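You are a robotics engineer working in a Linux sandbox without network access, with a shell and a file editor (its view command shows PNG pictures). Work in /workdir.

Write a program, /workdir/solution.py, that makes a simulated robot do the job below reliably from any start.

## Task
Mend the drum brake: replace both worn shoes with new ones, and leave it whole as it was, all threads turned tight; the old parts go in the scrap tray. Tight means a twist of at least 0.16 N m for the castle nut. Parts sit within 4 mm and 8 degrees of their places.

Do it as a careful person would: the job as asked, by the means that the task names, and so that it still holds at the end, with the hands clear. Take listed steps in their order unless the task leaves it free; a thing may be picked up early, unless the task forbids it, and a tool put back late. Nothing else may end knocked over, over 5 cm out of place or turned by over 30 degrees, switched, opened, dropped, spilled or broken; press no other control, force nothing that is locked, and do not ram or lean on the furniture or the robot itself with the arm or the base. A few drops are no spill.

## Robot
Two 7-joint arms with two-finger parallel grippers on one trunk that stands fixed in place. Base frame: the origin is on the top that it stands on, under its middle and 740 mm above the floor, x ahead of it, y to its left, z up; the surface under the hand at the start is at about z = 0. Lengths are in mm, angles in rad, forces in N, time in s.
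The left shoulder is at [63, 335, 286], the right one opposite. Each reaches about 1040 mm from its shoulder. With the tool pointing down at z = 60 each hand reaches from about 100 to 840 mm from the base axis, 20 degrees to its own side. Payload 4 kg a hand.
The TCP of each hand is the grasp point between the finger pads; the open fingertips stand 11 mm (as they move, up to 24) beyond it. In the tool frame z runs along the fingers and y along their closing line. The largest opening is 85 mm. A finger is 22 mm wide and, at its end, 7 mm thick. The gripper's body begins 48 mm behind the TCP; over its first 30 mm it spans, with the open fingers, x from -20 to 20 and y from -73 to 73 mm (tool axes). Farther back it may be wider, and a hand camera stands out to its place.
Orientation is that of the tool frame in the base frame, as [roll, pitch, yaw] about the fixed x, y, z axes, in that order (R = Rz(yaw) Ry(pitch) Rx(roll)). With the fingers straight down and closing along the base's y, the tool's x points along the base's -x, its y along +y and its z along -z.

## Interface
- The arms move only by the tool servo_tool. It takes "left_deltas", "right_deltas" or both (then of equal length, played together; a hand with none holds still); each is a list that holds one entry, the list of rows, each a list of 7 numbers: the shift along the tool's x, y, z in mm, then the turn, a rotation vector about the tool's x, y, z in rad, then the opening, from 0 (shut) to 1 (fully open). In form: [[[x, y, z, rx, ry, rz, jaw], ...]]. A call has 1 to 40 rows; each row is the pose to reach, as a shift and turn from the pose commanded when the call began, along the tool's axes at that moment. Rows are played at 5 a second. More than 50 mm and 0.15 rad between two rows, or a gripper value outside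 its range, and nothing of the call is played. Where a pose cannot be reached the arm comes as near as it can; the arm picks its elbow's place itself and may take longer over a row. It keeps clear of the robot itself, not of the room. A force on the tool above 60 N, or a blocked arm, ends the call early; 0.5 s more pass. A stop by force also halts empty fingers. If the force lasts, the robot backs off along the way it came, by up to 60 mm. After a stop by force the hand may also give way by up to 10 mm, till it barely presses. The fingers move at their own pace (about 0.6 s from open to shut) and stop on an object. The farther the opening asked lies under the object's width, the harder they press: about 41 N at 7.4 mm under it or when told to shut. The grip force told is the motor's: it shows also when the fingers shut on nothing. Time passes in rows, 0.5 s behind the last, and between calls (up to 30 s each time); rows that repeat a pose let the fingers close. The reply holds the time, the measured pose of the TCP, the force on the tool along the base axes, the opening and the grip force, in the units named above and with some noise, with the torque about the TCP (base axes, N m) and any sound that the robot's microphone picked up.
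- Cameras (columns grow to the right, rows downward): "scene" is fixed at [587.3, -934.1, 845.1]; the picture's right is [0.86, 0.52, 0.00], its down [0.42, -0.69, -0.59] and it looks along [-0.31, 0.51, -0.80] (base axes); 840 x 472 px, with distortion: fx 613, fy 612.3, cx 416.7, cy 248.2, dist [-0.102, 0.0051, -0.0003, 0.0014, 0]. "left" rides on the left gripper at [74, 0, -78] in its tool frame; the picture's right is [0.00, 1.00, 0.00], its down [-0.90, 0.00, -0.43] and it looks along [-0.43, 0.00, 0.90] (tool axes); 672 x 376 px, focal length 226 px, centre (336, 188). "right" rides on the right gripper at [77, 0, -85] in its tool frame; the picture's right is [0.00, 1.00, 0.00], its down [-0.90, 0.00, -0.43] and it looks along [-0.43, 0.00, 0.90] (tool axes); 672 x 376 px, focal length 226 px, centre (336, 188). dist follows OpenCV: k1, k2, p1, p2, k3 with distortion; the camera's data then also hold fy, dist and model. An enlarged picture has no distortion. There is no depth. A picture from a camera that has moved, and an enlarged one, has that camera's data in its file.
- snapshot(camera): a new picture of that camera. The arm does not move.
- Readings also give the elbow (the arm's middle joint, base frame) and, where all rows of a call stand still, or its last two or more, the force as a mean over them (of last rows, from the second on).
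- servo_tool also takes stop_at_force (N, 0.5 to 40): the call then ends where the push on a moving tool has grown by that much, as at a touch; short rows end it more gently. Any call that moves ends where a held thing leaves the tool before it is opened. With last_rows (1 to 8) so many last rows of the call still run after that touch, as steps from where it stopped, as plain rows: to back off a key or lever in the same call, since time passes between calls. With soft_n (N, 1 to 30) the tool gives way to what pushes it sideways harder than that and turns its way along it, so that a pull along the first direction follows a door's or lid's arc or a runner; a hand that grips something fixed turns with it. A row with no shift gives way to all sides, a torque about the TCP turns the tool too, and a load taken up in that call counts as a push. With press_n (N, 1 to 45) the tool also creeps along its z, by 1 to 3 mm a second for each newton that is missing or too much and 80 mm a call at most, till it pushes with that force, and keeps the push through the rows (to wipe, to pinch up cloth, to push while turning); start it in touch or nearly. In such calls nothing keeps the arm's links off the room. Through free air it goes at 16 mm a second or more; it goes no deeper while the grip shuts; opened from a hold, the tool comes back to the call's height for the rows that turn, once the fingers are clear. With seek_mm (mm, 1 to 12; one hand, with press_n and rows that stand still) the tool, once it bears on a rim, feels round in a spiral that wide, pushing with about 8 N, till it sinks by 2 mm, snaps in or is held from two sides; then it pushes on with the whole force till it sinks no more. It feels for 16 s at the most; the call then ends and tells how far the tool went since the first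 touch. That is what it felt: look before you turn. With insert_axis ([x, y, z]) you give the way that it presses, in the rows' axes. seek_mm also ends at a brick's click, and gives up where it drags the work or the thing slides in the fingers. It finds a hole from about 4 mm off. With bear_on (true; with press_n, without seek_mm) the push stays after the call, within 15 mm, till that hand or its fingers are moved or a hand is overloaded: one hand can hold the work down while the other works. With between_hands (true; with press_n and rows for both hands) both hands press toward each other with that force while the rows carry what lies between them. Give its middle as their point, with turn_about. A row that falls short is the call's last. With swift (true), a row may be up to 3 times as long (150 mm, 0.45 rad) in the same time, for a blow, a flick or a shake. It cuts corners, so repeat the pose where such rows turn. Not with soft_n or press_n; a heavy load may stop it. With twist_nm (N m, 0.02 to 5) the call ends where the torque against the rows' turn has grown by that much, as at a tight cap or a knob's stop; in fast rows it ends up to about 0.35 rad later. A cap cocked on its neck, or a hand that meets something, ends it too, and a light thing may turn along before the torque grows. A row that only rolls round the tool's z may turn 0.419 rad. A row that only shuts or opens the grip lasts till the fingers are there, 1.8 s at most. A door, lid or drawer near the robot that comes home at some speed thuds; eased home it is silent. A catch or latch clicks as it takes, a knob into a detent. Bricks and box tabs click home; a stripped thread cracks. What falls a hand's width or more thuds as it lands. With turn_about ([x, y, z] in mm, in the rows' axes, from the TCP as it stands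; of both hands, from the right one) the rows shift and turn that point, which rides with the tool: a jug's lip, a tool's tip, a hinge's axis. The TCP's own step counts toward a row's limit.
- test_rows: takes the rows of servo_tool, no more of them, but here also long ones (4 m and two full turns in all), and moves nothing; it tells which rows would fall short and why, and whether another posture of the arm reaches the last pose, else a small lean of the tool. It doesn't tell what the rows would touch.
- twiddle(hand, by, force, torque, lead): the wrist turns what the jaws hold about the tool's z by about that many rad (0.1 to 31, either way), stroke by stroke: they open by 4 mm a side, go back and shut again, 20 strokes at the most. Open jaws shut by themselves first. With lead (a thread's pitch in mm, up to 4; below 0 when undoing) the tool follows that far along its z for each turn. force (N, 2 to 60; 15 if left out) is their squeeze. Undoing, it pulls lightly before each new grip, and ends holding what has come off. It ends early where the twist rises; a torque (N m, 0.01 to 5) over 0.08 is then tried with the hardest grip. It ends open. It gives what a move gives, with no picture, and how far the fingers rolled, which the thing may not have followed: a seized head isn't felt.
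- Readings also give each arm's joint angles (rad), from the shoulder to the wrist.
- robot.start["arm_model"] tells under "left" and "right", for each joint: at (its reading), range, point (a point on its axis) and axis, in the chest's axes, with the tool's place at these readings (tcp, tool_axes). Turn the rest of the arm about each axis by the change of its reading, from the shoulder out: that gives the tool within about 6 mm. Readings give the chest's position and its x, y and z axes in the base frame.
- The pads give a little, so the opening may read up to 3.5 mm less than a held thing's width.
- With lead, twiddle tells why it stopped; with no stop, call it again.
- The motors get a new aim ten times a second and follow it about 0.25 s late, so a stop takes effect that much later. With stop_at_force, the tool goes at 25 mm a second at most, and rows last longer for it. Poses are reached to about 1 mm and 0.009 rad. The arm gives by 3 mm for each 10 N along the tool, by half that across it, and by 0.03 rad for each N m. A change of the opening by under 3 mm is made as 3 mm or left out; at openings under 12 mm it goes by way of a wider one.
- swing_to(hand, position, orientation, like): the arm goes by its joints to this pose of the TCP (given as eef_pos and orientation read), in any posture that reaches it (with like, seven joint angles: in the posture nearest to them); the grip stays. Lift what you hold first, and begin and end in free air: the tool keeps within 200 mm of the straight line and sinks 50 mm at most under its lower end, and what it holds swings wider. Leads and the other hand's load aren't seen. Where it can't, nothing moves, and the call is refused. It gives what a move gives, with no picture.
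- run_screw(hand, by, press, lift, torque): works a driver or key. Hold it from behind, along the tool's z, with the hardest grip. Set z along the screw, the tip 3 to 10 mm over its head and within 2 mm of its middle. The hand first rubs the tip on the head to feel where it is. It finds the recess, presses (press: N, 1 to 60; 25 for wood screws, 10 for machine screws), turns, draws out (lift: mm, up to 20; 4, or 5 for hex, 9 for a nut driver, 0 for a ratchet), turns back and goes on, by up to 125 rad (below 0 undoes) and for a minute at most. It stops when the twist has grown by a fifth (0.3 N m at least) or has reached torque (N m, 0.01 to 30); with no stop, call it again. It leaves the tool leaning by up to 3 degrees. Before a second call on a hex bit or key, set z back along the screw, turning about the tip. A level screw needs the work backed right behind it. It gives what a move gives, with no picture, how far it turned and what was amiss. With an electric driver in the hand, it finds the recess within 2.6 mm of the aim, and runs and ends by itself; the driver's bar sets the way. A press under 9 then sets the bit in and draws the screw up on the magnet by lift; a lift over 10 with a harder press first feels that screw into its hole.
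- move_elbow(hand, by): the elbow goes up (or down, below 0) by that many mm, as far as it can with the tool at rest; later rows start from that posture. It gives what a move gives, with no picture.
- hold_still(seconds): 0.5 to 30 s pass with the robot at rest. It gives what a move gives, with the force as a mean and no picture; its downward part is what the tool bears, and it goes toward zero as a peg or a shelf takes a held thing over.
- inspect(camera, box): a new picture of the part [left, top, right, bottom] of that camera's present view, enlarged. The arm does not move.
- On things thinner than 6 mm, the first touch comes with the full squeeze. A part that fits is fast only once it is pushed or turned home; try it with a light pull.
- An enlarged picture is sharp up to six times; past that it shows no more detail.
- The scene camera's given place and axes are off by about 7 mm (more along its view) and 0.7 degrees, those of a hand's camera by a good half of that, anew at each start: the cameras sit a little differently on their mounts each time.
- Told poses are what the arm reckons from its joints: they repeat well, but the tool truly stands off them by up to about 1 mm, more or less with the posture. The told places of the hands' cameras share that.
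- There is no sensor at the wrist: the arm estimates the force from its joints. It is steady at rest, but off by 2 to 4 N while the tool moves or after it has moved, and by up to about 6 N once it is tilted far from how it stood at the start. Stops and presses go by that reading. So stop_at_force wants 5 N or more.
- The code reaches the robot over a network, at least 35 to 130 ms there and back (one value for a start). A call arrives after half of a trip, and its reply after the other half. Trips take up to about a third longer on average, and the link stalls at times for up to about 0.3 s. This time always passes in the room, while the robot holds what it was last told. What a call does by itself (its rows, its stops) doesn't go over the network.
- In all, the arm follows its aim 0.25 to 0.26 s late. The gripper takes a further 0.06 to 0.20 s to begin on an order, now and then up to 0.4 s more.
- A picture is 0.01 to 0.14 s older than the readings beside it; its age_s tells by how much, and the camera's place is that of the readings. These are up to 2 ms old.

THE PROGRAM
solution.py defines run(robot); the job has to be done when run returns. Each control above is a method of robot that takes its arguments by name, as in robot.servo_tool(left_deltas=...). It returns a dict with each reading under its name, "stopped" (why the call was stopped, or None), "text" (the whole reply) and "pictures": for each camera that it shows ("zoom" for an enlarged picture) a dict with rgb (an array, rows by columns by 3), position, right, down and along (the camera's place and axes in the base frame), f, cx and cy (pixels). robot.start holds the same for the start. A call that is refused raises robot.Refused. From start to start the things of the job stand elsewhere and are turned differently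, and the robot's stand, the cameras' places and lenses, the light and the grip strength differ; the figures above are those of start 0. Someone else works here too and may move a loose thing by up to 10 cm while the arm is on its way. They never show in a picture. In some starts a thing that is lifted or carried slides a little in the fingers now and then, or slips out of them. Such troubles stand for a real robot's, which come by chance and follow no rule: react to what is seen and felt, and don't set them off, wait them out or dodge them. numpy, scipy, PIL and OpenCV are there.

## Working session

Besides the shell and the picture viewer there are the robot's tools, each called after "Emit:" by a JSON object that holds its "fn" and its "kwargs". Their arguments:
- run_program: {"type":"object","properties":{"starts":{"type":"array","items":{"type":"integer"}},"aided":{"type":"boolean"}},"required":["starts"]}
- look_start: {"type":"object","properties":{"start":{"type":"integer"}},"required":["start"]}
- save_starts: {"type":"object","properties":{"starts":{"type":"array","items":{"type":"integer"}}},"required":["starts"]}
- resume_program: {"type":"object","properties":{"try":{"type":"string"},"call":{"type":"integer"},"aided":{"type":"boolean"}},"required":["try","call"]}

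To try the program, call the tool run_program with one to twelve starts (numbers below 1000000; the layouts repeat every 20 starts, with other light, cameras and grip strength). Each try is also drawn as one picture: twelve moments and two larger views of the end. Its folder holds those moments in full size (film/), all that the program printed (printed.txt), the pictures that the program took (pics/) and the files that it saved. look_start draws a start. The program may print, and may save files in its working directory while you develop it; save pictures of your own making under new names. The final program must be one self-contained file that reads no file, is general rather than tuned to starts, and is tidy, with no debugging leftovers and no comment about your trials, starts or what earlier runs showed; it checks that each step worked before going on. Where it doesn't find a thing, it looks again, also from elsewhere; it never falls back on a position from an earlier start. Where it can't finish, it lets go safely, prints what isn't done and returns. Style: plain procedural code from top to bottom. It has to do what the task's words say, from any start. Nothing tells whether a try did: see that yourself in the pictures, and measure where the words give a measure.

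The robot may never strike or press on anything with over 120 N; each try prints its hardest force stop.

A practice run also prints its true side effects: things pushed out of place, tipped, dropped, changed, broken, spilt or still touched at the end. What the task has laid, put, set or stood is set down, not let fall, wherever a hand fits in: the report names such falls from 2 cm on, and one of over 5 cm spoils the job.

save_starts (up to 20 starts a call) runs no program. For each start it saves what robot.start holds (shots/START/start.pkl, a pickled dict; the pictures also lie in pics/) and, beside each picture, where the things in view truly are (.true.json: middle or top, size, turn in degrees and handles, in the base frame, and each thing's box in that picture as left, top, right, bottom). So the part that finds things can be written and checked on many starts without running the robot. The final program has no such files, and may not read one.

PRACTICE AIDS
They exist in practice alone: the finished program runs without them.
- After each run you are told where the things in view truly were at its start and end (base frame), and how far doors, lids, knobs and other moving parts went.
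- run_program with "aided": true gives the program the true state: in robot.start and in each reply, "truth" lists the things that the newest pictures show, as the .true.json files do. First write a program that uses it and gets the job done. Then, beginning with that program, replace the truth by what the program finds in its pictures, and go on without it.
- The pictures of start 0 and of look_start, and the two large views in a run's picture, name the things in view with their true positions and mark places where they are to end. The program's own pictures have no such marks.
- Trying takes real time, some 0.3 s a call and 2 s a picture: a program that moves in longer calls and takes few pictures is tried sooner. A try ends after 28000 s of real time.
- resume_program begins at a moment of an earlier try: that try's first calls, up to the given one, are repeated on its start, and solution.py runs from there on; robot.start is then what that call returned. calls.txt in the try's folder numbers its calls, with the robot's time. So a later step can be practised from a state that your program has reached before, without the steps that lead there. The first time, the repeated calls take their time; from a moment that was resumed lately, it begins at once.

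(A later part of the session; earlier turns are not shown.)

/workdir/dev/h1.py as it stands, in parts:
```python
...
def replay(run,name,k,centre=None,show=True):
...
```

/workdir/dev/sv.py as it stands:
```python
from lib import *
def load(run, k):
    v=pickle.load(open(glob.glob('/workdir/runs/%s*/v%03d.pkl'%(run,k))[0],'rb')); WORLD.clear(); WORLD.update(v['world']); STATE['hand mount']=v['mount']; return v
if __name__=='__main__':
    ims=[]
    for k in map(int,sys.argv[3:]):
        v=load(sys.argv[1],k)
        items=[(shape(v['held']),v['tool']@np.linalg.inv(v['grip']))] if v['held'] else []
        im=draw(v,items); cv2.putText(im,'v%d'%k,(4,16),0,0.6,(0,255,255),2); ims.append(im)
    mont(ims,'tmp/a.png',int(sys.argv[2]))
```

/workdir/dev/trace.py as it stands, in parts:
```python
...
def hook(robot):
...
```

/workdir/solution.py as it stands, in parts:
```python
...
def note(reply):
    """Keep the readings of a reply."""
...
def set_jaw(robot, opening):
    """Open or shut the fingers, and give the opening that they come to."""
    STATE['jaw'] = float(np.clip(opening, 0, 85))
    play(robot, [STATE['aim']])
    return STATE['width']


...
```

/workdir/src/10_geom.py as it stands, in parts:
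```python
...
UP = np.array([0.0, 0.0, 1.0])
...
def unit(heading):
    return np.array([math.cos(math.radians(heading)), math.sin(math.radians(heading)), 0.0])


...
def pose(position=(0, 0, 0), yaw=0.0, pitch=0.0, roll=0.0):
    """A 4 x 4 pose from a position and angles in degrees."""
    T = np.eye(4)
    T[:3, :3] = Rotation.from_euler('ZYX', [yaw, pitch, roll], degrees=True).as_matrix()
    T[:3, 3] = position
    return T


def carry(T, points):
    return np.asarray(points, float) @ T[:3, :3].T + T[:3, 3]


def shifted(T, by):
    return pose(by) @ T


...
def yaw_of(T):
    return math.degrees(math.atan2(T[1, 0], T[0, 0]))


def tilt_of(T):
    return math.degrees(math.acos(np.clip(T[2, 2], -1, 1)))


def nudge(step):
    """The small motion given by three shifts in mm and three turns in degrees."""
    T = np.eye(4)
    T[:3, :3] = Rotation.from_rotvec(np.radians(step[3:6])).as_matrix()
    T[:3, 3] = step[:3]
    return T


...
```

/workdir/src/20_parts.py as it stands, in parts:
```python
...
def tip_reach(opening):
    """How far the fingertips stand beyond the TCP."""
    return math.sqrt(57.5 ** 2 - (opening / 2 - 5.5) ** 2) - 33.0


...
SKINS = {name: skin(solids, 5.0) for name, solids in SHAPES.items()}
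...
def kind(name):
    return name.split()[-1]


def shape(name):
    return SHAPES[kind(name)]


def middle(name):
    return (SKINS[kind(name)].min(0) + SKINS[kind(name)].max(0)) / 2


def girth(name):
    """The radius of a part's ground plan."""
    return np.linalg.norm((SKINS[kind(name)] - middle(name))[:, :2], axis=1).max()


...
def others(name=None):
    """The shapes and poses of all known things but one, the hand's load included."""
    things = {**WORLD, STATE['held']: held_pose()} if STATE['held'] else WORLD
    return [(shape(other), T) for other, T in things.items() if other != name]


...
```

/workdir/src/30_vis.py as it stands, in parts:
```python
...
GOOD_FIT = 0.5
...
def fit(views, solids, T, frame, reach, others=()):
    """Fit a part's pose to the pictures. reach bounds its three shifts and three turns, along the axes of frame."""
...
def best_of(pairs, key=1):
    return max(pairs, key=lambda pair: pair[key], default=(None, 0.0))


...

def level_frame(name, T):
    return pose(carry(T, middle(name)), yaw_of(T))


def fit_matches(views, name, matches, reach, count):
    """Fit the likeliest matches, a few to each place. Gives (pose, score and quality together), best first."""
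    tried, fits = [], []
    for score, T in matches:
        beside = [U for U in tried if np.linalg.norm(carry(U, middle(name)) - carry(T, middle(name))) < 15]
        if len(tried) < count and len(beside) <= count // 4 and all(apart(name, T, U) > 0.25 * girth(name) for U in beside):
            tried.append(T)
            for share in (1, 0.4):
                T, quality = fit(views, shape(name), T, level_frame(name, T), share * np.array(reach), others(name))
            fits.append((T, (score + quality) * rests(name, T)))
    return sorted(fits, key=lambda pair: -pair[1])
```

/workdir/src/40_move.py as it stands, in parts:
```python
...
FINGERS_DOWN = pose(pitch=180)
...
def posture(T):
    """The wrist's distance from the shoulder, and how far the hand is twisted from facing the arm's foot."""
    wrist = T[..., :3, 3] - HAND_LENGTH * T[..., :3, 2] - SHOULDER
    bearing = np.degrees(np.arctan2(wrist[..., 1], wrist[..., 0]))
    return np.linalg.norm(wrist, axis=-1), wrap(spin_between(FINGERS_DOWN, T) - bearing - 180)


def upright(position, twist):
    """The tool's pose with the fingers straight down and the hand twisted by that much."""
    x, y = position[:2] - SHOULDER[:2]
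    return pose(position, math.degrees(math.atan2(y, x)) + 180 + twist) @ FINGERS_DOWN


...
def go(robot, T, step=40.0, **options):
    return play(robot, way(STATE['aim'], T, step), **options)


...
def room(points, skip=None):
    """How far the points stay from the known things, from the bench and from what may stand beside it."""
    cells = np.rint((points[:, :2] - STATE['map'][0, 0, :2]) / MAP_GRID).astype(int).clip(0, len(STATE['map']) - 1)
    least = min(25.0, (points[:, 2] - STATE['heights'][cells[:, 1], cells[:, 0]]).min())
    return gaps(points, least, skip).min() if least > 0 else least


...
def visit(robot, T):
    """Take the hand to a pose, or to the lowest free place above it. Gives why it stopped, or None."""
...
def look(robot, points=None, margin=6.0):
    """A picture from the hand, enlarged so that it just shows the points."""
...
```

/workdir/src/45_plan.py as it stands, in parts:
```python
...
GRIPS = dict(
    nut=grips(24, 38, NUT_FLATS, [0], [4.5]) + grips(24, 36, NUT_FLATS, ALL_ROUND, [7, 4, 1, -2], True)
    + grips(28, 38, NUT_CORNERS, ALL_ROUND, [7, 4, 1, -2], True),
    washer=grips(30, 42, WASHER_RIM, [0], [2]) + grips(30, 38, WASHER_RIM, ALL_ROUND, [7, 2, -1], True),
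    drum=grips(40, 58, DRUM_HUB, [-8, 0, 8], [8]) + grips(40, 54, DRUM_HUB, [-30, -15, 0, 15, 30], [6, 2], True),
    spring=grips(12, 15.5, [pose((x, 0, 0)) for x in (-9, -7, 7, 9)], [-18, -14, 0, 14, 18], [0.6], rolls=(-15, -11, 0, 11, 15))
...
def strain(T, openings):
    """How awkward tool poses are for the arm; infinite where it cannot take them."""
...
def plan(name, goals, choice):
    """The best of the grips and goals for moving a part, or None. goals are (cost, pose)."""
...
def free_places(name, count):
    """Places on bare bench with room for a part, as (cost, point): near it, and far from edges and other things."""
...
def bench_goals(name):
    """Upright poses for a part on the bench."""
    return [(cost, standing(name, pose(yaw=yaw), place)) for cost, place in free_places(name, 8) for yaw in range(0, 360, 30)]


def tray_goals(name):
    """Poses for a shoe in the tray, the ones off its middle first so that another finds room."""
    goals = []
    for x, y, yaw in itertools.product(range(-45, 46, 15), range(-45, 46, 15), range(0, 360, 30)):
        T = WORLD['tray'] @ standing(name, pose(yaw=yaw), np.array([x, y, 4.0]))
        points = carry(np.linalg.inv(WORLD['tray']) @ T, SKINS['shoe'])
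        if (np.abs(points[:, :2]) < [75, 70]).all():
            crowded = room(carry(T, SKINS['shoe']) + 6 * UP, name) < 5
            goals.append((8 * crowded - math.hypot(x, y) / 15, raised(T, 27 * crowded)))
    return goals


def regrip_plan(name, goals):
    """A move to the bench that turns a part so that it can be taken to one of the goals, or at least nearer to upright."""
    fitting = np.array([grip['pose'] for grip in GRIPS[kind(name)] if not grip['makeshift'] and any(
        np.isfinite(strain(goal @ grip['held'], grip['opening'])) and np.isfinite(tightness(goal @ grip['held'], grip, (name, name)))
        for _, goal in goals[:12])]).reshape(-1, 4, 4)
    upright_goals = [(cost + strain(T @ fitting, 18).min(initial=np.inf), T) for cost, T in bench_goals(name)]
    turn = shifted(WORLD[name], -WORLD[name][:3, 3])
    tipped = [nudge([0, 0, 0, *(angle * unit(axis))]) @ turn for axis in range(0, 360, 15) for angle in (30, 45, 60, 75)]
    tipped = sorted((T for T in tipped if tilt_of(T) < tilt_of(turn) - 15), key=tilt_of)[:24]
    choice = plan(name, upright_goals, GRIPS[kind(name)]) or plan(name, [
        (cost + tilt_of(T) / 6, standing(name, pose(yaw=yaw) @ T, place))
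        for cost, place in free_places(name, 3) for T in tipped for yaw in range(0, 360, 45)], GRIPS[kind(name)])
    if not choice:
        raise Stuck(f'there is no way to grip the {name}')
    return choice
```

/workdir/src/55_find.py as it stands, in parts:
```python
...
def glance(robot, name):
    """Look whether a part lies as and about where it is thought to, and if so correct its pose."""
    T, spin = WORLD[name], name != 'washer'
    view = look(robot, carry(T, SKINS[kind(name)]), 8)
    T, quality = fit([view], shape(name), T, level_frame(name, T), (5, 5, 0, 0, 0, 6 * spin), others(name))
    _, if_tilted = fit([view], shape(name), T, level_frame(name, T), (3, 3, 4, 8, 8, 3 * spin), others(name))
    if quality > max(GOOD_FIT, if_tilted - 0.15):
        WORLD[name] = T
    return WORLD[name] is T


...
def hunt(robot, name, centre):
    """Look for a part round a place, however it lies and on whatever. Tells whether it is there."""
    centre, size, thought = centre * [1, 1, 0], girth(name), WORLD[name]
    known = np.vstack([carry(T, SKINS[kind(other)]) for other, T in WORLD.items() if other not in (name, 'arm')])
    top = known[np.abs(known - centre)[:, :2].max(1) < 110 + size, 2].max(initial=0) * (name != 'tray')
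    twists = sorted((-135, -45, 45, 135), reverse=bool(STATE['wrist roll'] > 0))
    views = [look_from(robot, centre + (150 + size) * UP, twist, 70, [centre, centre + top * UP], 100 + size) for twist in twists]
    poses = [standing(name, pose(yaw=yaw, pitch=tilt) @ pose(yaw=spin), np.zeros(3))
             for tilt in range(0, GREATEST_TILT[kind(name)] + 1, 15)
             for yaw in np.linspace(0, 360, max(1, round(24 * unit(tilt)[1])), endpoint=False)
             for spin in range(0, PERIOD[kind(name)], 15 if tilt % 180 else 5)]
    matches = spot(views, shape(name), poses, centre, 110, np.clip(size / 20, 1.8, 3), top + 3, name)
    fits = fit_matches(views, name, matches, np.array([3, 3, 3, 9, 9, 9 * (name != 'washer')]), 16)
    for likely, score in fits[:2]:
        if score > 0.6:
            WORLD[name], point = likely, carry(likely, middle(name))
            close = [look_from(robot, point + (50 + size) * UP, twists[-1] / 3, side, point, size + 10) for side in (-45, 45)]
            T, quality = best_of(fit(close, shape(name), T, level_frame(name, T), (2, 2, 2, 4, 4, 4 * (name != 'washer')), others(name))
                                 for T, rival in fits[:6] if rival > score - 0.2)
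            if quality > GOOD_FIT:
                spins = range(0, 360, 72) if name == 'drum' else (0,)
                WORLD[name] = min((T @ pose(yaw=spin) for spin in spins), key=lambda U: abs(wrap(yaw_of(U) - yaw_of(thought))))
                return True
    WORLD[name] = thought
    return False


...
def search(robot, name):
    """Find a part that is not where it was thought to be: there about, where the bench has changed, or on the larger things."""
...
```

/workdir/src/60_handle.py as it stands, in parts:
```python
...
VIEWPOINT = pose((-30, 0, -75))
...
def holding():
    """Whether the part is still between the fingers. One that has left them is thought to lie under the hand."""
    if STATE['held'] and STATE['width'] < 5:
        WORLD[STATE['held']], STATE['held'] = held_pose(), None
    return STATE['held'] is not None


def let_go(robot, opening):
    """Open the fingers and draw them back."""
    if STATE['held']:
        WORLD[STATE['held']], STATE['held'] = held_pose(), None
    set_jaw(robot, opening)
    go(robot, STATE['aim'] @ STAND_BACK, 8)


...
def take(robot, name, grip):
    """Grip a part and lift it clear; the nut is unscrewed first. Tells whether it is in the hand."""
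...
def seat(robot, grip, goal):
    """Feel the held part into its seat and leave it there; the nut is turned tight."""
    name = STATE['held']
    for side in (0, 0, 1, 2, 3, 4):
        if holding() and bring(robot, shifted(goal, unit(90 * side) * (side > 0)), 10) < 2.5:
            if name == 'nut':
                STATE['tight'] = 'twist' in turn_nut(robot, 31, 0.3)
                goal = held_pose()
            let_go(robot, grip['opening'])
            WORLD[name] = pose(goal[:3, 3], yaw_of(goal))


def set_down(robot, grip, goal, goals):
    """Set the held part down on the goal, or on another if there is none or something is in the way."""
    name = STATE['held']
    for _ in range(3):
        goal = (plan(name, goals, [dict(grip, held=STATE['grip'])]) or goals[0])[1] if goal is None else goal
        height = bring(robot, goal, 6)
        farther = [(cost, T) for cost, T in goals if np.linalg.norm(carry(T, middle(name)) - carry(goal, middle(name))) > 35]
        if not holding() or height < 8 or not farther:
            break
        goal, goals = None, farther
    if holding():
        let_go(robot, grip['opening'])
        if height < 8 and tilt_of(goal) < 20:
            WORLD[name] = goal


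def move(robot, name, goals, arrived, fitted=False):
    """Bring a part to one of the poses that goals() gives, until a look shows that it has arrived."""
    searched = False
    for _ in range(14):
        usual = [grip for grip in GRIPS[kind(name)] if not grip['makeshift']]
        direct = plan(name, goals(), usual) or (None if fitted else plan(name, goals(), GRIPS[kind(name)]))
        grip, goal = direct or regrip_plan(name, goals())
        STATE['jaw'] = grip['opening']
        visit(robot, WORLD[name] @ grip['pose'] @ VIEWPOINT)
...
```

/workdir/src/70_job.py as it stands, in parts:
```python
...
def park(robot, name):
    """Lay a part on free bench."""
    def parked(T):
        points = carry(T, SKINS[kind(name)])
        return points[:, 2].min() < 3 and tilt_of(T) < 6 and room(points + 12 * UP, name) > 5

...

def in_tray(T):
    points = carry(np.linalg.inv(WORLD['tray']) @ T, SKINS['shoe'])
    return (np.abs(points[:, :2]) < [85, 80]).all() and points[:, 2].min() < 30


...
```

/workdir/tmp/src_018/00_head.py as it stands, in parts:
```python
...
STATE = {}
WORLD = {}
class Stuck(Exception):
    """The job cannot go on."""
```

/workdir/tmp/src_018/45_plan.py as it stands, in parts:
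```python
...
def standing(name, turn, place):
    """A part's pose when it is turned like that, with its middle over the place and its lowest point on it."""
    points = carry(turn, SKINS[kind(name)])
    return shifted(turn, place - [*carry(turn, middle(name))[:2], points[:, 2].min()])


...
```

```bash
cd /workdir && python3 - <<'EOF'
s=open('src/30_vis.py').read()
s=s.replace('''def fit_matches(views, name, matches, reach, count):''','''def refine(views, name, T, reach):
    """Fit a part among the known things, widely and then narrowly. A washer has no turn to find."""
    for share in (1, 0.4):
        bounds = share * np.array([*reach[:5], reach[5] * (name != 'washer')])
        T, quality = fit(views, shape(name), T, level_frame(name, T), bounds, others(name))
    return T, quality


def fit_matches(views, name, matches, reach, count):''')
s=s.replace('''            for share in (1, 0.4):
                T, quality = fit(views, shape(name), T, level_frame(name, T), share * np.array(reach), others(name))
''','''            T, quality = refine(views, name, T, reach)
''')
s=s.replace('''def level_frame(name, T):
    return pose(carry(T, middle(name)), yaw_of(T))


''','').replace("level_frame(name, T), bounds","T @ pose(middle(name)) if reach[2] else pose(carry(T, middle(name))), bounds")
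open('src/30_vis.py','w').write(s)

s=open('src/55_find.py').read()
a=s.index("    T, spin = WORLD[name]"); b=s.index("    if quality > max(")
s=s[:a]+'''    view = look(robot, carry(WORLD[name], SKINS[kind(name)]), 8)
    T, quality = refine([view], name, WORLD[name], (5, 5, 0, 0, 0, 6))
    _, if_tilted = refine([view], name, T, (3, 3, 4, 8, 8, 3))
'''+s[b:]
s=s.replace("fits = fit_matches(views, name, matches, np.array([3, 3, 3, 9, 9, 9 * (name != 'washer')]), 16)","fits = fit_matches(views, name, matches, (3, 3, 3, 9, 9, 9), 16)")
a=s.index("            T, quality = best_of(fit(close"); b=s.index("            if quality > GOOD_FIT:")
s=s[:a]+'''            T, quality = best_of(refine(close, name, T, (2, 2, 2, 7, 7, 7)) for T, rival in fits[:6] if rival > score - 0.2)
'''+s[b:]
open('src/55_find.py','w').write(s)

s=open('src/45_plan.py').read()
s=s.replace('''    """Upright poses for a part on the bench."""
    return [(cost, standing(name, pose(yaw=yaw), place)) for cost, place in free_places(name, 8) for yaw in range(0, 360, 30)]''','''    """Upright poses for a part on the bench. A spring may also lie rolled."""
    return [(cost + abs(roll) / 8, standing(name, pose(yaw=yaw, roll=roll), place)) for cost, place in free_places(name, 8)
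            for yaw in range(0, 360, 30) for roll in ((0, -45, 45, -90, 90) if kind(name) == 'spring' else (0,))]''')
s=s.replace("strain(T @ fitting, 18)","strain(levelled(T) @ fitting, 18)")
s=s.replace('''def tray_goals(name):''','''def lies_free(name, T):
    """Whether a part lies on the bench with room round it."""
    points = carry(T, SKINS[kind(name)])
    return points[:, 2].min() < 3 and abs(T[2, 0]) < 0.1 and room(points + 12 * UP, name) > 5


def tray_goals(name):''')
open('src/45_plan.py','w').write(s)

s=open('src/10_geom.py').read()
s=s.replace('''def nudge(step):''','''def levelled(T):
    return pose(T[:3, 3], yaw_of(T))


def nudge(step):''')
open('src/10_geom.py','w').write(s)

s=open('src/60_handle.py').read()
s=s.replace("WORLD[name] = pose(goal[:3, 3], yaw_of(goal))","WORLD[name] = levelled(goal)")
s=s.replace("if height < 8 and tilt_of(goal) < 20:","if height < 8:")
a=s.index("def move(")
s=s[:a]+'''def roll_flat(robot, name):
    """Roll a spring along the bench under the shut fingertips until its eyes lie flat."""
    T, STATE['jaw'] = WORLD[name], 0.0
    drag = round(math.atan2(T[2, 1], T[2, 2]) / (math.pi / 4)) * 10 * unit(yaw_of(T) + 90)
    touch = T[:3, 3] * [1, 1, 0] - drag / 4 + (10.5 + tip_reach(0)) * UP
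    at = min((pose(touch, yaw_of(T) + turn) @ FINGERS_DOWN for turn in (90, -90)), key=lambda U: abs(posture(U)[1]))
    if not visit(robot, at) and not go(robot, at, 3, stop_at_force=25):
        go(robot, shifted(at, drag), 1.5, stop_at_force=25)
        WORLD[name] = levelled(shifted(T, drag / 2))
    let_go(robot, 0)


def transfer(robot, name, goals, fitted, sure):
    """One try at taking a part to a goal, or else to the bench for a better grip. Unless sure, it must be seen first."""
    usual = [grip for grip in GRIPS[kind(name)] if not grip['makeshift']]
    direct = plan(name, goals(), usual) or (None if fitted else plan(name, goals(), GRIPS[kind(name)]))
    grip, goal = direct or regrip_plan(name, goals())
    STATE['jaw'] = grip['opening']
    stopped = visit(robot, WORLD[name] @ grip['pose'] @ VIEWPOINT)
    if not glance(robot, name) and not sure:
        return
    if stopped or not take(robot, name, grip):
        grip['cost'] += 2
    elif direct and fitted:
        seat(robot, grip, goal)
        goal = direct = None
    elif direct and 'worn' in name and not visit(robot, goal @ STATE['grip']) and not glance(robot, 'tray'):
        search(robot, 'tray')
        goal = None
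    if holding():
        set_down(robot, grip, goal, goals() if direct else bench_goals(name))


def move(robot, name, goals, arrived, fitted=False):
    """Bring a part to one of the poses that goals() gives, until a look shows that it has arrived."""
    searched = False
    for _ in range(14):
        if kind(name) == 'spring' and tilt_of(WORLD[name]) > 20 and lies_free(name, WORLD[name]):
            roll_flat(robot, name)
        else:
            transfer(robot, name, goals, fitted, searched)
        searched = find(robot, name)
        if arrived(WORLD[name]):
            return
    raise Stuck(f'the {name} could not be brought to its place')


'''
open('src/60_handle.py','w').write(s)

s=open('src/55_find.py').read()
s+='''def find(robot, name):
    """Look at a part from above, and search for it if it is not there. Tells whether it took a search."""
    point = carry(WORLD[name], middle(name))
    visit(robot, upright(point + (75 + girth(name) / 2) * UP, np.clip(posture(STATE['aim'])[1], -135, 135)) @ pose((-30, 0, 0)))
    if glance(robot, name):
        return False
    search(robot, name)
    return True


'''
open('src/55_find.py','w').write(s)

s=open('src/70_job.py').read()
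a=s.index("    def parked(T):"); b=s.index("def in_tray")
s=s[:a]+'''    move(robot, name, lambda: bench_goals(name), lambda T: tilt_of(T) < 6 and lies_free(name, T))


'''+s[b:]
open('src/70_job.py','w').write(s)
EOF
python3 dev/h1.py 020 "second spring" 7; python3 dev/mkres.py 018 175 "" "WORLD['first spring'] = pose((324.3, -204.3, 6), -150); WORLD['second spring'] = pose((574.3, -433.3, 6), 0, 0, -45 * np.sign(-WORLD['second spring'][2, 1]))"
```

```text
020 7 second spring 6+6s spot 0.56 | [ 574.8 -434.3    5.2] y1 t51 1.21 | [ 574.4 -434.3    5.7] y0 t21 1.20 | [ 574.8 -434.3    6. ] y-178 t28 1.11 TRUE (array([ 0.8, -0.3, -0.8]), 1.0, 45)
207680
```

Emit:
{"fn": "resume_program", "kwargs": {"try": "018_start23", "call": 175, "aided": true}}

```text
start 23: the program ran to its end; ended at 1015 s after 97 calls; force stops 0; side effects: none; picture: runs/021_start23/film.png
truly, at the start (base frame, mm): new brake shoe middle [454.0, -372.0, 14.0], turned 55.0 degrees; new brake shoe middle [339.0, -619.0, 14.0], turned 31.0 degrees; brake drum middle [297.0, -396.0, 74.0], turned -45.0 degrees; thick brass washer middle [297.0, -396.0, 104.0], turned -45.0 degrees; castle nut middle [297.0, -396.0, 114.0], turned -45.0 degrees; scrap tray top [159.0, -138.0, 4.0], turned -45.0 degrees; leaflet middle [585.0, -197.0, 133.0], turned -42.0 degrees
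truly, at the end (base frame, mm): green return spring middle [319.0, -375.0, 66.0], turned -45.0 degrees; brake drum middle [297.0, -396.0, 74.0], turned -45.0 degrees; thick brass washer middle [298.0, -396.0, 104.0], turned -47.0 degrees; castle nut middle [297.0, -396.0, 115.0], turned 162.0 degrees; worn shoe middle [130.0, -107.0, 18.0], turned -45.0 degrees; worn shoe middle [194.0, -171.0, 18.0], turned 135.0 degrees; scrap tray top [159.0, -138.0, 4.0], turned -45.0 degrees; leaflet middle [585.0, -197.0, 133.0], turned -42.0 degrees; scrap tray middle [159.0, -138.0, 18.0], turned -45.0 degrees
y0.5 t0.0 q 0.91 0.91 0.91 0.90 v5  TRUE d[-0.6  0.1  0. ] y0.0 t0
208  689   take second spring True w 11.6 z 68
211  696   grip [ 1.5  0.1 -0.8] [-0.6  0.4  0.4] q 0.34 0.62 0.74 0.70 v6 w 11.6  TRUE d[-0.3  0.8  0.5] y-45.0 t10
214  704   bring 0.5 F [1.9 0.9 1.5]
218  710   glance second spring True [ 319.2 -374.8   66.2] y-44.9 t0.0 q 0.86 0.87 0.87 0.86 v7  TRUE d[0.2 0.2 0.2] y-45.0 t0
218  710 plan drum to [ 297.3 -395.8   47. ] y99.0 t0.0 G [-0. -0. 61.] [ 0.  0. -1.]  post [438.  -2.] [279.  -5.] tight 0.1 0.0 0s
220  716   glance drum True [ 441.3 -528.6    0.4] y90.3 t0.1 q 0.88 0.87 0.89 0.89 v8  TRUE d[0.3 0.4 0.6] y-54.0 t0
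225  729   take drum True w 39.6 z 100
228  736   grip [0.1 0.2 0.5] [-0.2  0.1  0. ] q 0.72 0.79 0.79 v9 w 39.6  TRUE d[0.3 0.3 0.5] y-45.0 t0
231  743   bring 0.2 F [ 0.3 -0.5 -4. ]
235  749   glance drum True [ 296.6 -396.3   47. ] y99.1 t0.0 q 0.92 0.92 0.91 0.91 v10  TRUE d[-0.4 -0.3  0.2] y-45.0 t0
235  749 plan washer to [ 297.3 -395.8  101. ] y44.9 t0.0 G [ 0. -0. 25.] [-0.  0. -1.]  post [287. -12.] [288.   0.] tight 5.0 4.1 2s
237  756   glance washer True [ 249.1 -540.5   -0.4] y-0.3 t0.0 q 0.85 0.85 0.87 0.86 v11  TRUE d[ 0.1 -0.5 -0.4] y-90.0 t0
242  769   take washer True w 29.6 z 64
245  775   grip [ 1.5  0.  -0.7] [ 0.2  1.4 -0. ] q 0.81 0.96 0.94 v12 w 29.6  TRUE d[-1.5 -0.1 -1.1] y-45.0 t0
248  781   bring 2.1 F [ 0.2 -1.5  0.1]
252  787   glance washer True [ 297.6 -396.   101. ] y44.9 t0.0 q 0.91 0.90 0.95 0.96 v13  TRUE d[-0.4 -0.   0.1] y-47.0 t0
252  787 plan nut to [ 297.3 -395.8  122.5] y75.1 t0.0 G [-0. -0. 26.] [ 0.  0. -1.]  post [329.  -7.] [300.   1.] tight 4.4 0.3 0s
254  792   glance nut True [ 382.  -287.8   -0.5] y90.3 t0.1 q 0.88 0.88 0.88 0.88 v14  TRUE d[ 0.   0.2 -0.9] y-30.0 t0
259  804   take nut True w 24.0 z 66
262  810   grip [1.2 0.3 0. ] [-0.  -0.   0.1] q 0.84 0.82 0.83 v15 w 24.0  TRUE d[-0.5  0.  -0.8] y-45.0 t1
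264  814   bring -3.1 F [ 0.9  0.9 -0.4]
265  876     twiddle 31 [297.0, -396.2, 140.5] w 36.0 M [0.13, 0.09, -0.03] None ['fingers rolled: 15.184', 'strokes: 6']
266  939     twiddle 31 [297.0, -396.2, 136.2] w 36.0 M [0.2, 0.0, -0.02] None ['fingers rolled: 14.137', 'strokes: 6']
267 1004     twiddle 31 [296.9, -396.2, 133.8] w 36.0 M [0.22, 0.01, 0.03] the twist at the wrist rose to the torque asked for ['fingers rolled: 10.542', 'strokes: 6']
271 1010   glance nut True [ 296.9 -396.   108.2] y-17.5 t0.0 q 0.95 0.95 0.96 0.96 v16  TRUE d[-0.1 -0.   0.8] y162.0 t0
```

View /workdir/runs/021_start23/film.png

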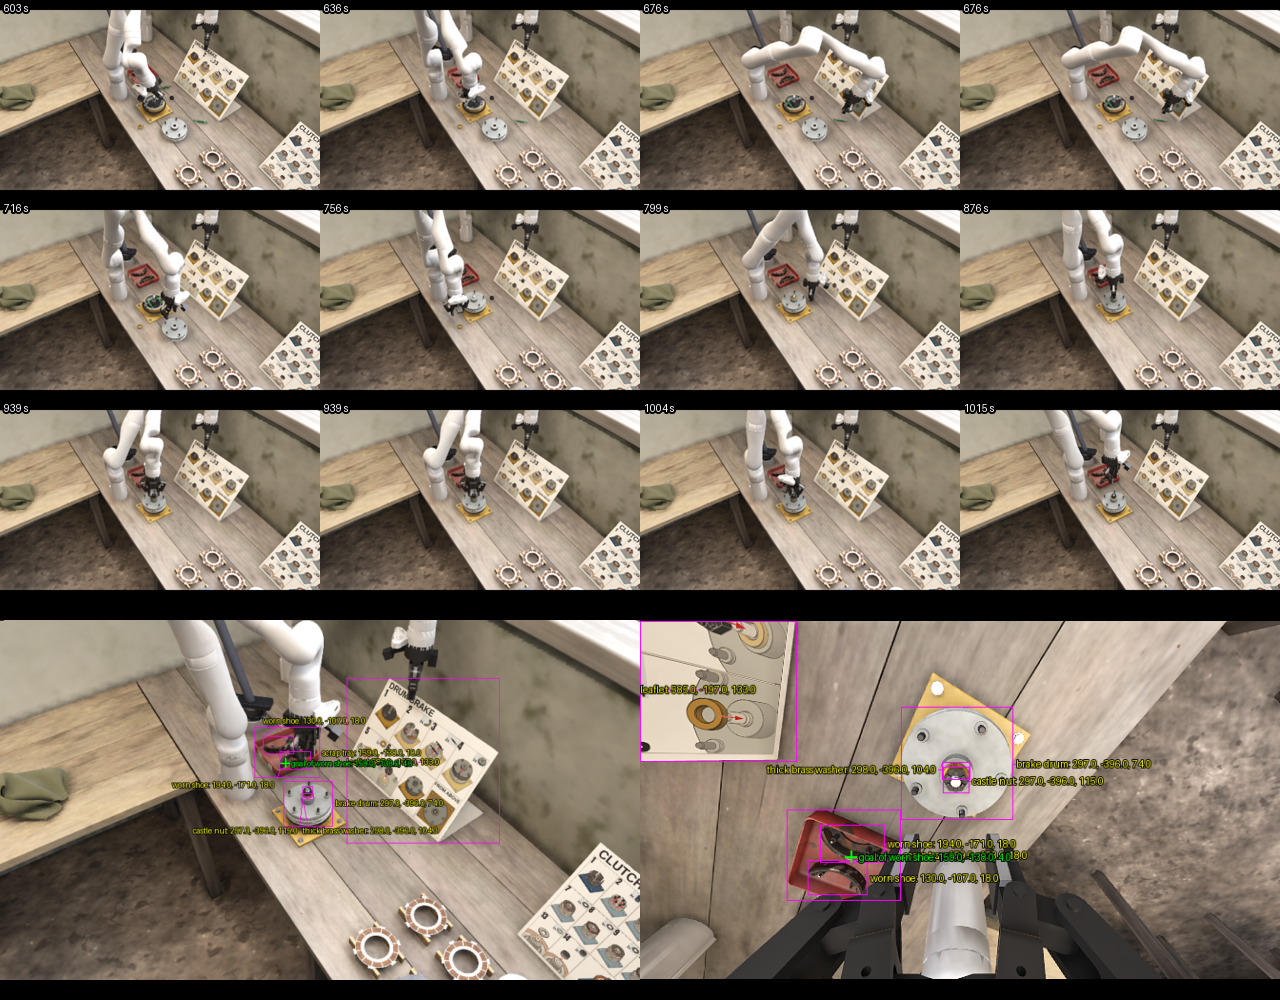

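```bash
cd /workdir && head -12 runs/021_start23/printed.txt | cut -c1-200; grep twiddle runs/018_start23/printed.txt | cut -c1-200
```

```text
175    0 plan first spring to [ 275.8 -417.    66.2] y135.0 t9.0 G [-14.   0.  23.] [ 0.31  0.   -0.95]  post [404.   3.] [340.  -6.] tight 3.5 3.9 3s
178  614   glance first spring True [ 324.7 -204.4    6. ] y-149.9 t0.0 q 0.84 0.84 0.90 0.90 v1  TRUE d[ 0.7 -0.4  0. ] y30.0 t0
183  628   take first spring True w 11.6 z 68
186  636   grip [ 0.7  0.2 -0.3] [-0.  -0.  -0.1] q 0.23 0.61 0.63 0.64 v2 w 11.6  TRUE d[-0.1  0.7  0.2] y-45.0 t9
189  643   bring 0.6 F [ 0.6  0.7 -0.4]
193  649   glance first spring True [ 276.2 -417.5   66.2] y134.6 t0.0 q 0.88 0.88 0.87 0.87 v3  TRUE d[ 0.2 -0.5  0.2] y-45.0 t0
201  667   glance second spring True [ 573.5 -427.7    6. ] y0.4 t0.0 q 0.71 0.71 0.72 0.70 v4  TRUE d[-0.5  0.3  0. ] y0.0 t0
201  667 plan second spring to [ 318.6 -374.4   66.2] y-45.0 t9.0 G [16. -0. 23.] [-0.31  0.   -0.95]  post [634.   9.] [395. -33.] tight 3.5 3.4 4s
202  676     elbow [389.1, -460.1, 514.0] [-21.  58. -29.  59.  24.  87.  -5.]
203  676   glance second spring True [ 573.4 -427.9    6. ] y0.5 t0.0 q 0.91 0.91 0.91 0.90 v5  TRUE d[-0.6  0.1  0. ] y0.0 t0
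208  689   take second spring True w 11.6 z 68
211  696   grip [ 1.5  0.1 -0.8] [-0.6  0.4  0.4] q 0.34 0.62 0.74 0.70 v6 w 11.6  TRUE d[-0.3  0.8  0.5] y-45.0 t10
 27  143     twiddle -31 [297.2, -396.0, 137.1] w 36.0 M [0.36, 0.02, -0.11] None ['fingers rolled: -15.184', 'strokes: 6']
 28  214     twiddle -31 [297.5, -396.5, 140.0] w 36.0 M [-0.12, 0.22, 0.04] None ['fingers rolled: -12.741', 'strokes: 5']
 29  281     twiddle -31 [296.7, -395.9, 147.0] w 24.0 M [0.19, -0.09, -0.04] it has come off its thread and is still held ['fingers rolled: -12.566', 'strokes: 5']
```

```bash
cd /workdir && tail -9 runs/021_start23/calls.txt | cut -c1-120; cat src/*.py dev/trace.py > solution.py; cat >> solution.py <<'EOF'
def run(robot):
    hook(robot); STATE.update({'hand mount': np.eye(4), 'held': None, 'jaw': 36.0}); note(robot.start); STATE['aim'] = STATE['tool']
    print(robot.start['text'][-400:])
    def m(tag):
        r = note(robot.hold_still(seconds=0.6)); print(tag, 'yaw %.1f' % yaw_of(STATE['tool']), 'M', r['right_moment'], 'w', r['right_width'], r.get('sound', ''))
    m('open'); set_jaw(robot, 0); m('shut')
    for k in range(14):
        go(robot, STATE['aim'] @ pose(yaw=2.5)); m('on %d' % k)
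    for k in range(12):
        go(robot, STATE['aim'] @ pose(yaw=-4)); m('back %d' % k)
    set_jaw(robot, 40); m('open')
EOF
```

```text
264 813.5 s servo_tool
265 875.7 s twiddle
266 939.0 s twiddle
267 1004.4 s twiddle
268 1005.4 s servo_tool
269 1007.8 s servo_tool
270 1010.1 s servo_tool
271 1010.2 s inspect
272 1015.0 s servo_tool
```

```bash
cd /workdir; ls; wc -l src/*.py; tail -60 solution.py
```

```text
dev
mk.sh
mont.py
pics
runs
shots
solution.py
src
start0
tmp
   18 src/00_head.py
  159 src/10_geom.py
  131 src/20_parts.py
  289 src/30_vis.py
  142 src/40_move.py
  130 src/45_plan.py
  132 src/50_survey.py
   88 src/55_find.py
  165 src/60_handle.py
   56 src/70_job.py
 1310 total
        r = f(*a, **k); S['dt'] = time.process_time() - t0; after(r, *a, **k); return r
    globals()[name] = g
def qs(): return 'q ' + ' '.join('%.2f' % q for q in S['q'][-4:]) + ' v%d' % S['n']
wrapfn('fit', lambda r, *a, **k: S['q'].append(r[1]))
def _look(v, *a, **k):
    S['n'] += 1
    pickle.dump(dict(v, world=dict(WORLD), mount=STATE['hand mount'], held=STATE.get('held'), grip=STATE.get('grip'), truth=S['truth']), open('v%03d.pkl' % S['n'], 'wb'))
wrapfn('look', _look)
wrapfn('glance', lambda r, robot, name: log('  glance', name, bool(r), say(WORLD[name]), qs(), tr(name)))
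def _cg(r, robot):
    D = np.linalg.inv(S['G0'] @ pose((0, 0, 20))) @ STATE['grip'] @ pose((0, 0, 20))
    log('  grip', D[:3, 3].round(1), Rotation.from_matrix(D[:3, :3]).as_rotvec(degrees=True).round(1), qs(), 'w', STATE['width'], tr(STATE['held']))
wrapfn('check_grip', _cg)
def _take(r, robot, name, grip): S['G0'] = STATE.get('grip'); log('  take', name, r, 'w', STATE['width'], 'z %.0f' % STATE['tool'][2, 3])
wrapfn('take', _take)
wrapfn('bring', lambda r, *a: log('  bring %.1f' % r, 'F', STATE['force']))
def _plan(r, name, goals, choice):
    if name not in WORLD: return log('replan', r and say(r[1]))
    if r is None: return log('plan', name, 'NONE', len(goals), '%.0fs' % S['dt'])
    g, goal = r; A, B = WORLD[name] @ g['pose'], goal @ g['held']
    log('plan', name, 'to', say(goal), 'G', g['pose'][:3, 3].round(0), g['pose'][:3, 2].round(2), 'mk' * g['makeshift'], 'post', np.round(posture(A)), np.round(posture(B)), 'tight %.1f %.1f' % (tightness(A, g, (name, None)), tightness(B, g, (name, name))), '%.0fs' % S['dt'])
wrapfn('plan', _plan)
wrapfn('calibrate', lambda r, *a: log('calibrate %.2f' % r, say(WORLD['brake']), STATE['hand mount'][:3, 3].round(1)))
wrapfn('survey', lambda r, *a: log('survey', *[n + ' ' + say(WORLD[n]) for n in WORLD if 'new' in n or n == 'tray']))
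wrapfn('look_inside', lambda r, *a: log('inside', qs(), *[(np.linalg.inv(T) @ WORLD[n])[:2, 3].round(1).tolist() + [round(yaw_of(np.linalg.inv(T) @ WORLD[n]), 1)] for n, T in inner_parts(WORLD['brake']).items()]))
wrapfn('fit_matches', lambda r, views, name, *a: log('    fits', *['%s %.2f |' % (say(T), q) for T, q in r[:3]]) if 'map' in STATE else None)
wrapfn('hunt', lambda r, robot, name, c: log('  HUNT', name, c.round(0), r, say(WORLD[name]), qs()[-22:], '%.0fs' % S['dt'], tr(name)))
wrapfn('changed_places', lambda r, *a: log('  changed', np.round(r)[:, :2].tolist()))
_move = move
def move(robot, name, *a, **k):
    pickle.dump((dict(WORLD), {k: v.astype(np.float32) if k in ('inland', 'heights') else v for k, v in STATE.items() if k not in ('map', 'first views')}), open('s%03d.pkl' % S['calls'], 'wb'))
    return _move(robot, name, *a, **k)
def hook(robot):
    for name in ('servo_tool', 'twiddle', 'inspect', 'snapshot', 'hold_still', 'move_elbow', 'swing_to', 'test_rows'):
        def wrapcall(f, name):
            def g(*a, **k):
                r = f(*a, **k); S['calls'] += 1; S['clock'] = r.get('clock', S.get('clock', 0))
                if r.get('pictures'): S['truth'] = r.get('truth', [])
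                extra = [l for l in r['text'].split('\n') if not l.startswith(('left_', 'right_', 'clock', 'chest', 'right joints', 'stopped', 'truth'))] if not r.get('pictures') else []
                if name == 'twiddle': log('    twiddle', k['by'], r['right_eef_pos'], 'w', r['right_width'], 'M', r['right_moment'], r['stopped'], extra)
                elif extra or (r['stopped'] and 'force on the tool changed' not in r['stopped']): log('    !', (r['stopped'] or '')[:90], str(extra)[:200], r.get('right_eef_pos'))
                if 'right_elbow' in r and (r['right_elbow'][2] < 520 or abs(wrap(STATE['wrist roll'] - posture(STATE['tool'])[1])) > 80) and S['calls'] > S.get('warned', 0) + 8:
                    S['warned'] = S['calls']; log('    elbow', r['right_elbow'], np.degrees(r['right_joint angles']).round(0))
                return r
            return g
        setattr(robot, name, wrapcall(getattr(robot, name), name))
_run = run
def run(robot):
    hook(robot); _run(robot)
def run(robot):
    hook(robot); STATE.update({'hand mount': np.eye(4), 'held': None, 'jaw': 36.0}); note(robot.start); STATE['aim'] = STATE['tool']
    print(robot.start['text'][-400:])
    def m(tag):
        r = note(robot.hold_still(seconds=0.6)); print(tag, 'yaw %.1f' % yaw_of(STATE['tool']), 'M', r['right_moment'], 'w', r['right_width'], r.get('sound', ''))
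    m('open'); set_jaw(robot, 0); m('shut')
    for k in range(14):
        go(robot, STATE['aim'] @ pose(yaw=2.5)); m('on %d' % k)
    for k in range(12):
        go(robot, STATE['aim'] @ pose(yaw=-4)); m('back %d' % k)
    set_jaw(robot, 40); m('open')
```

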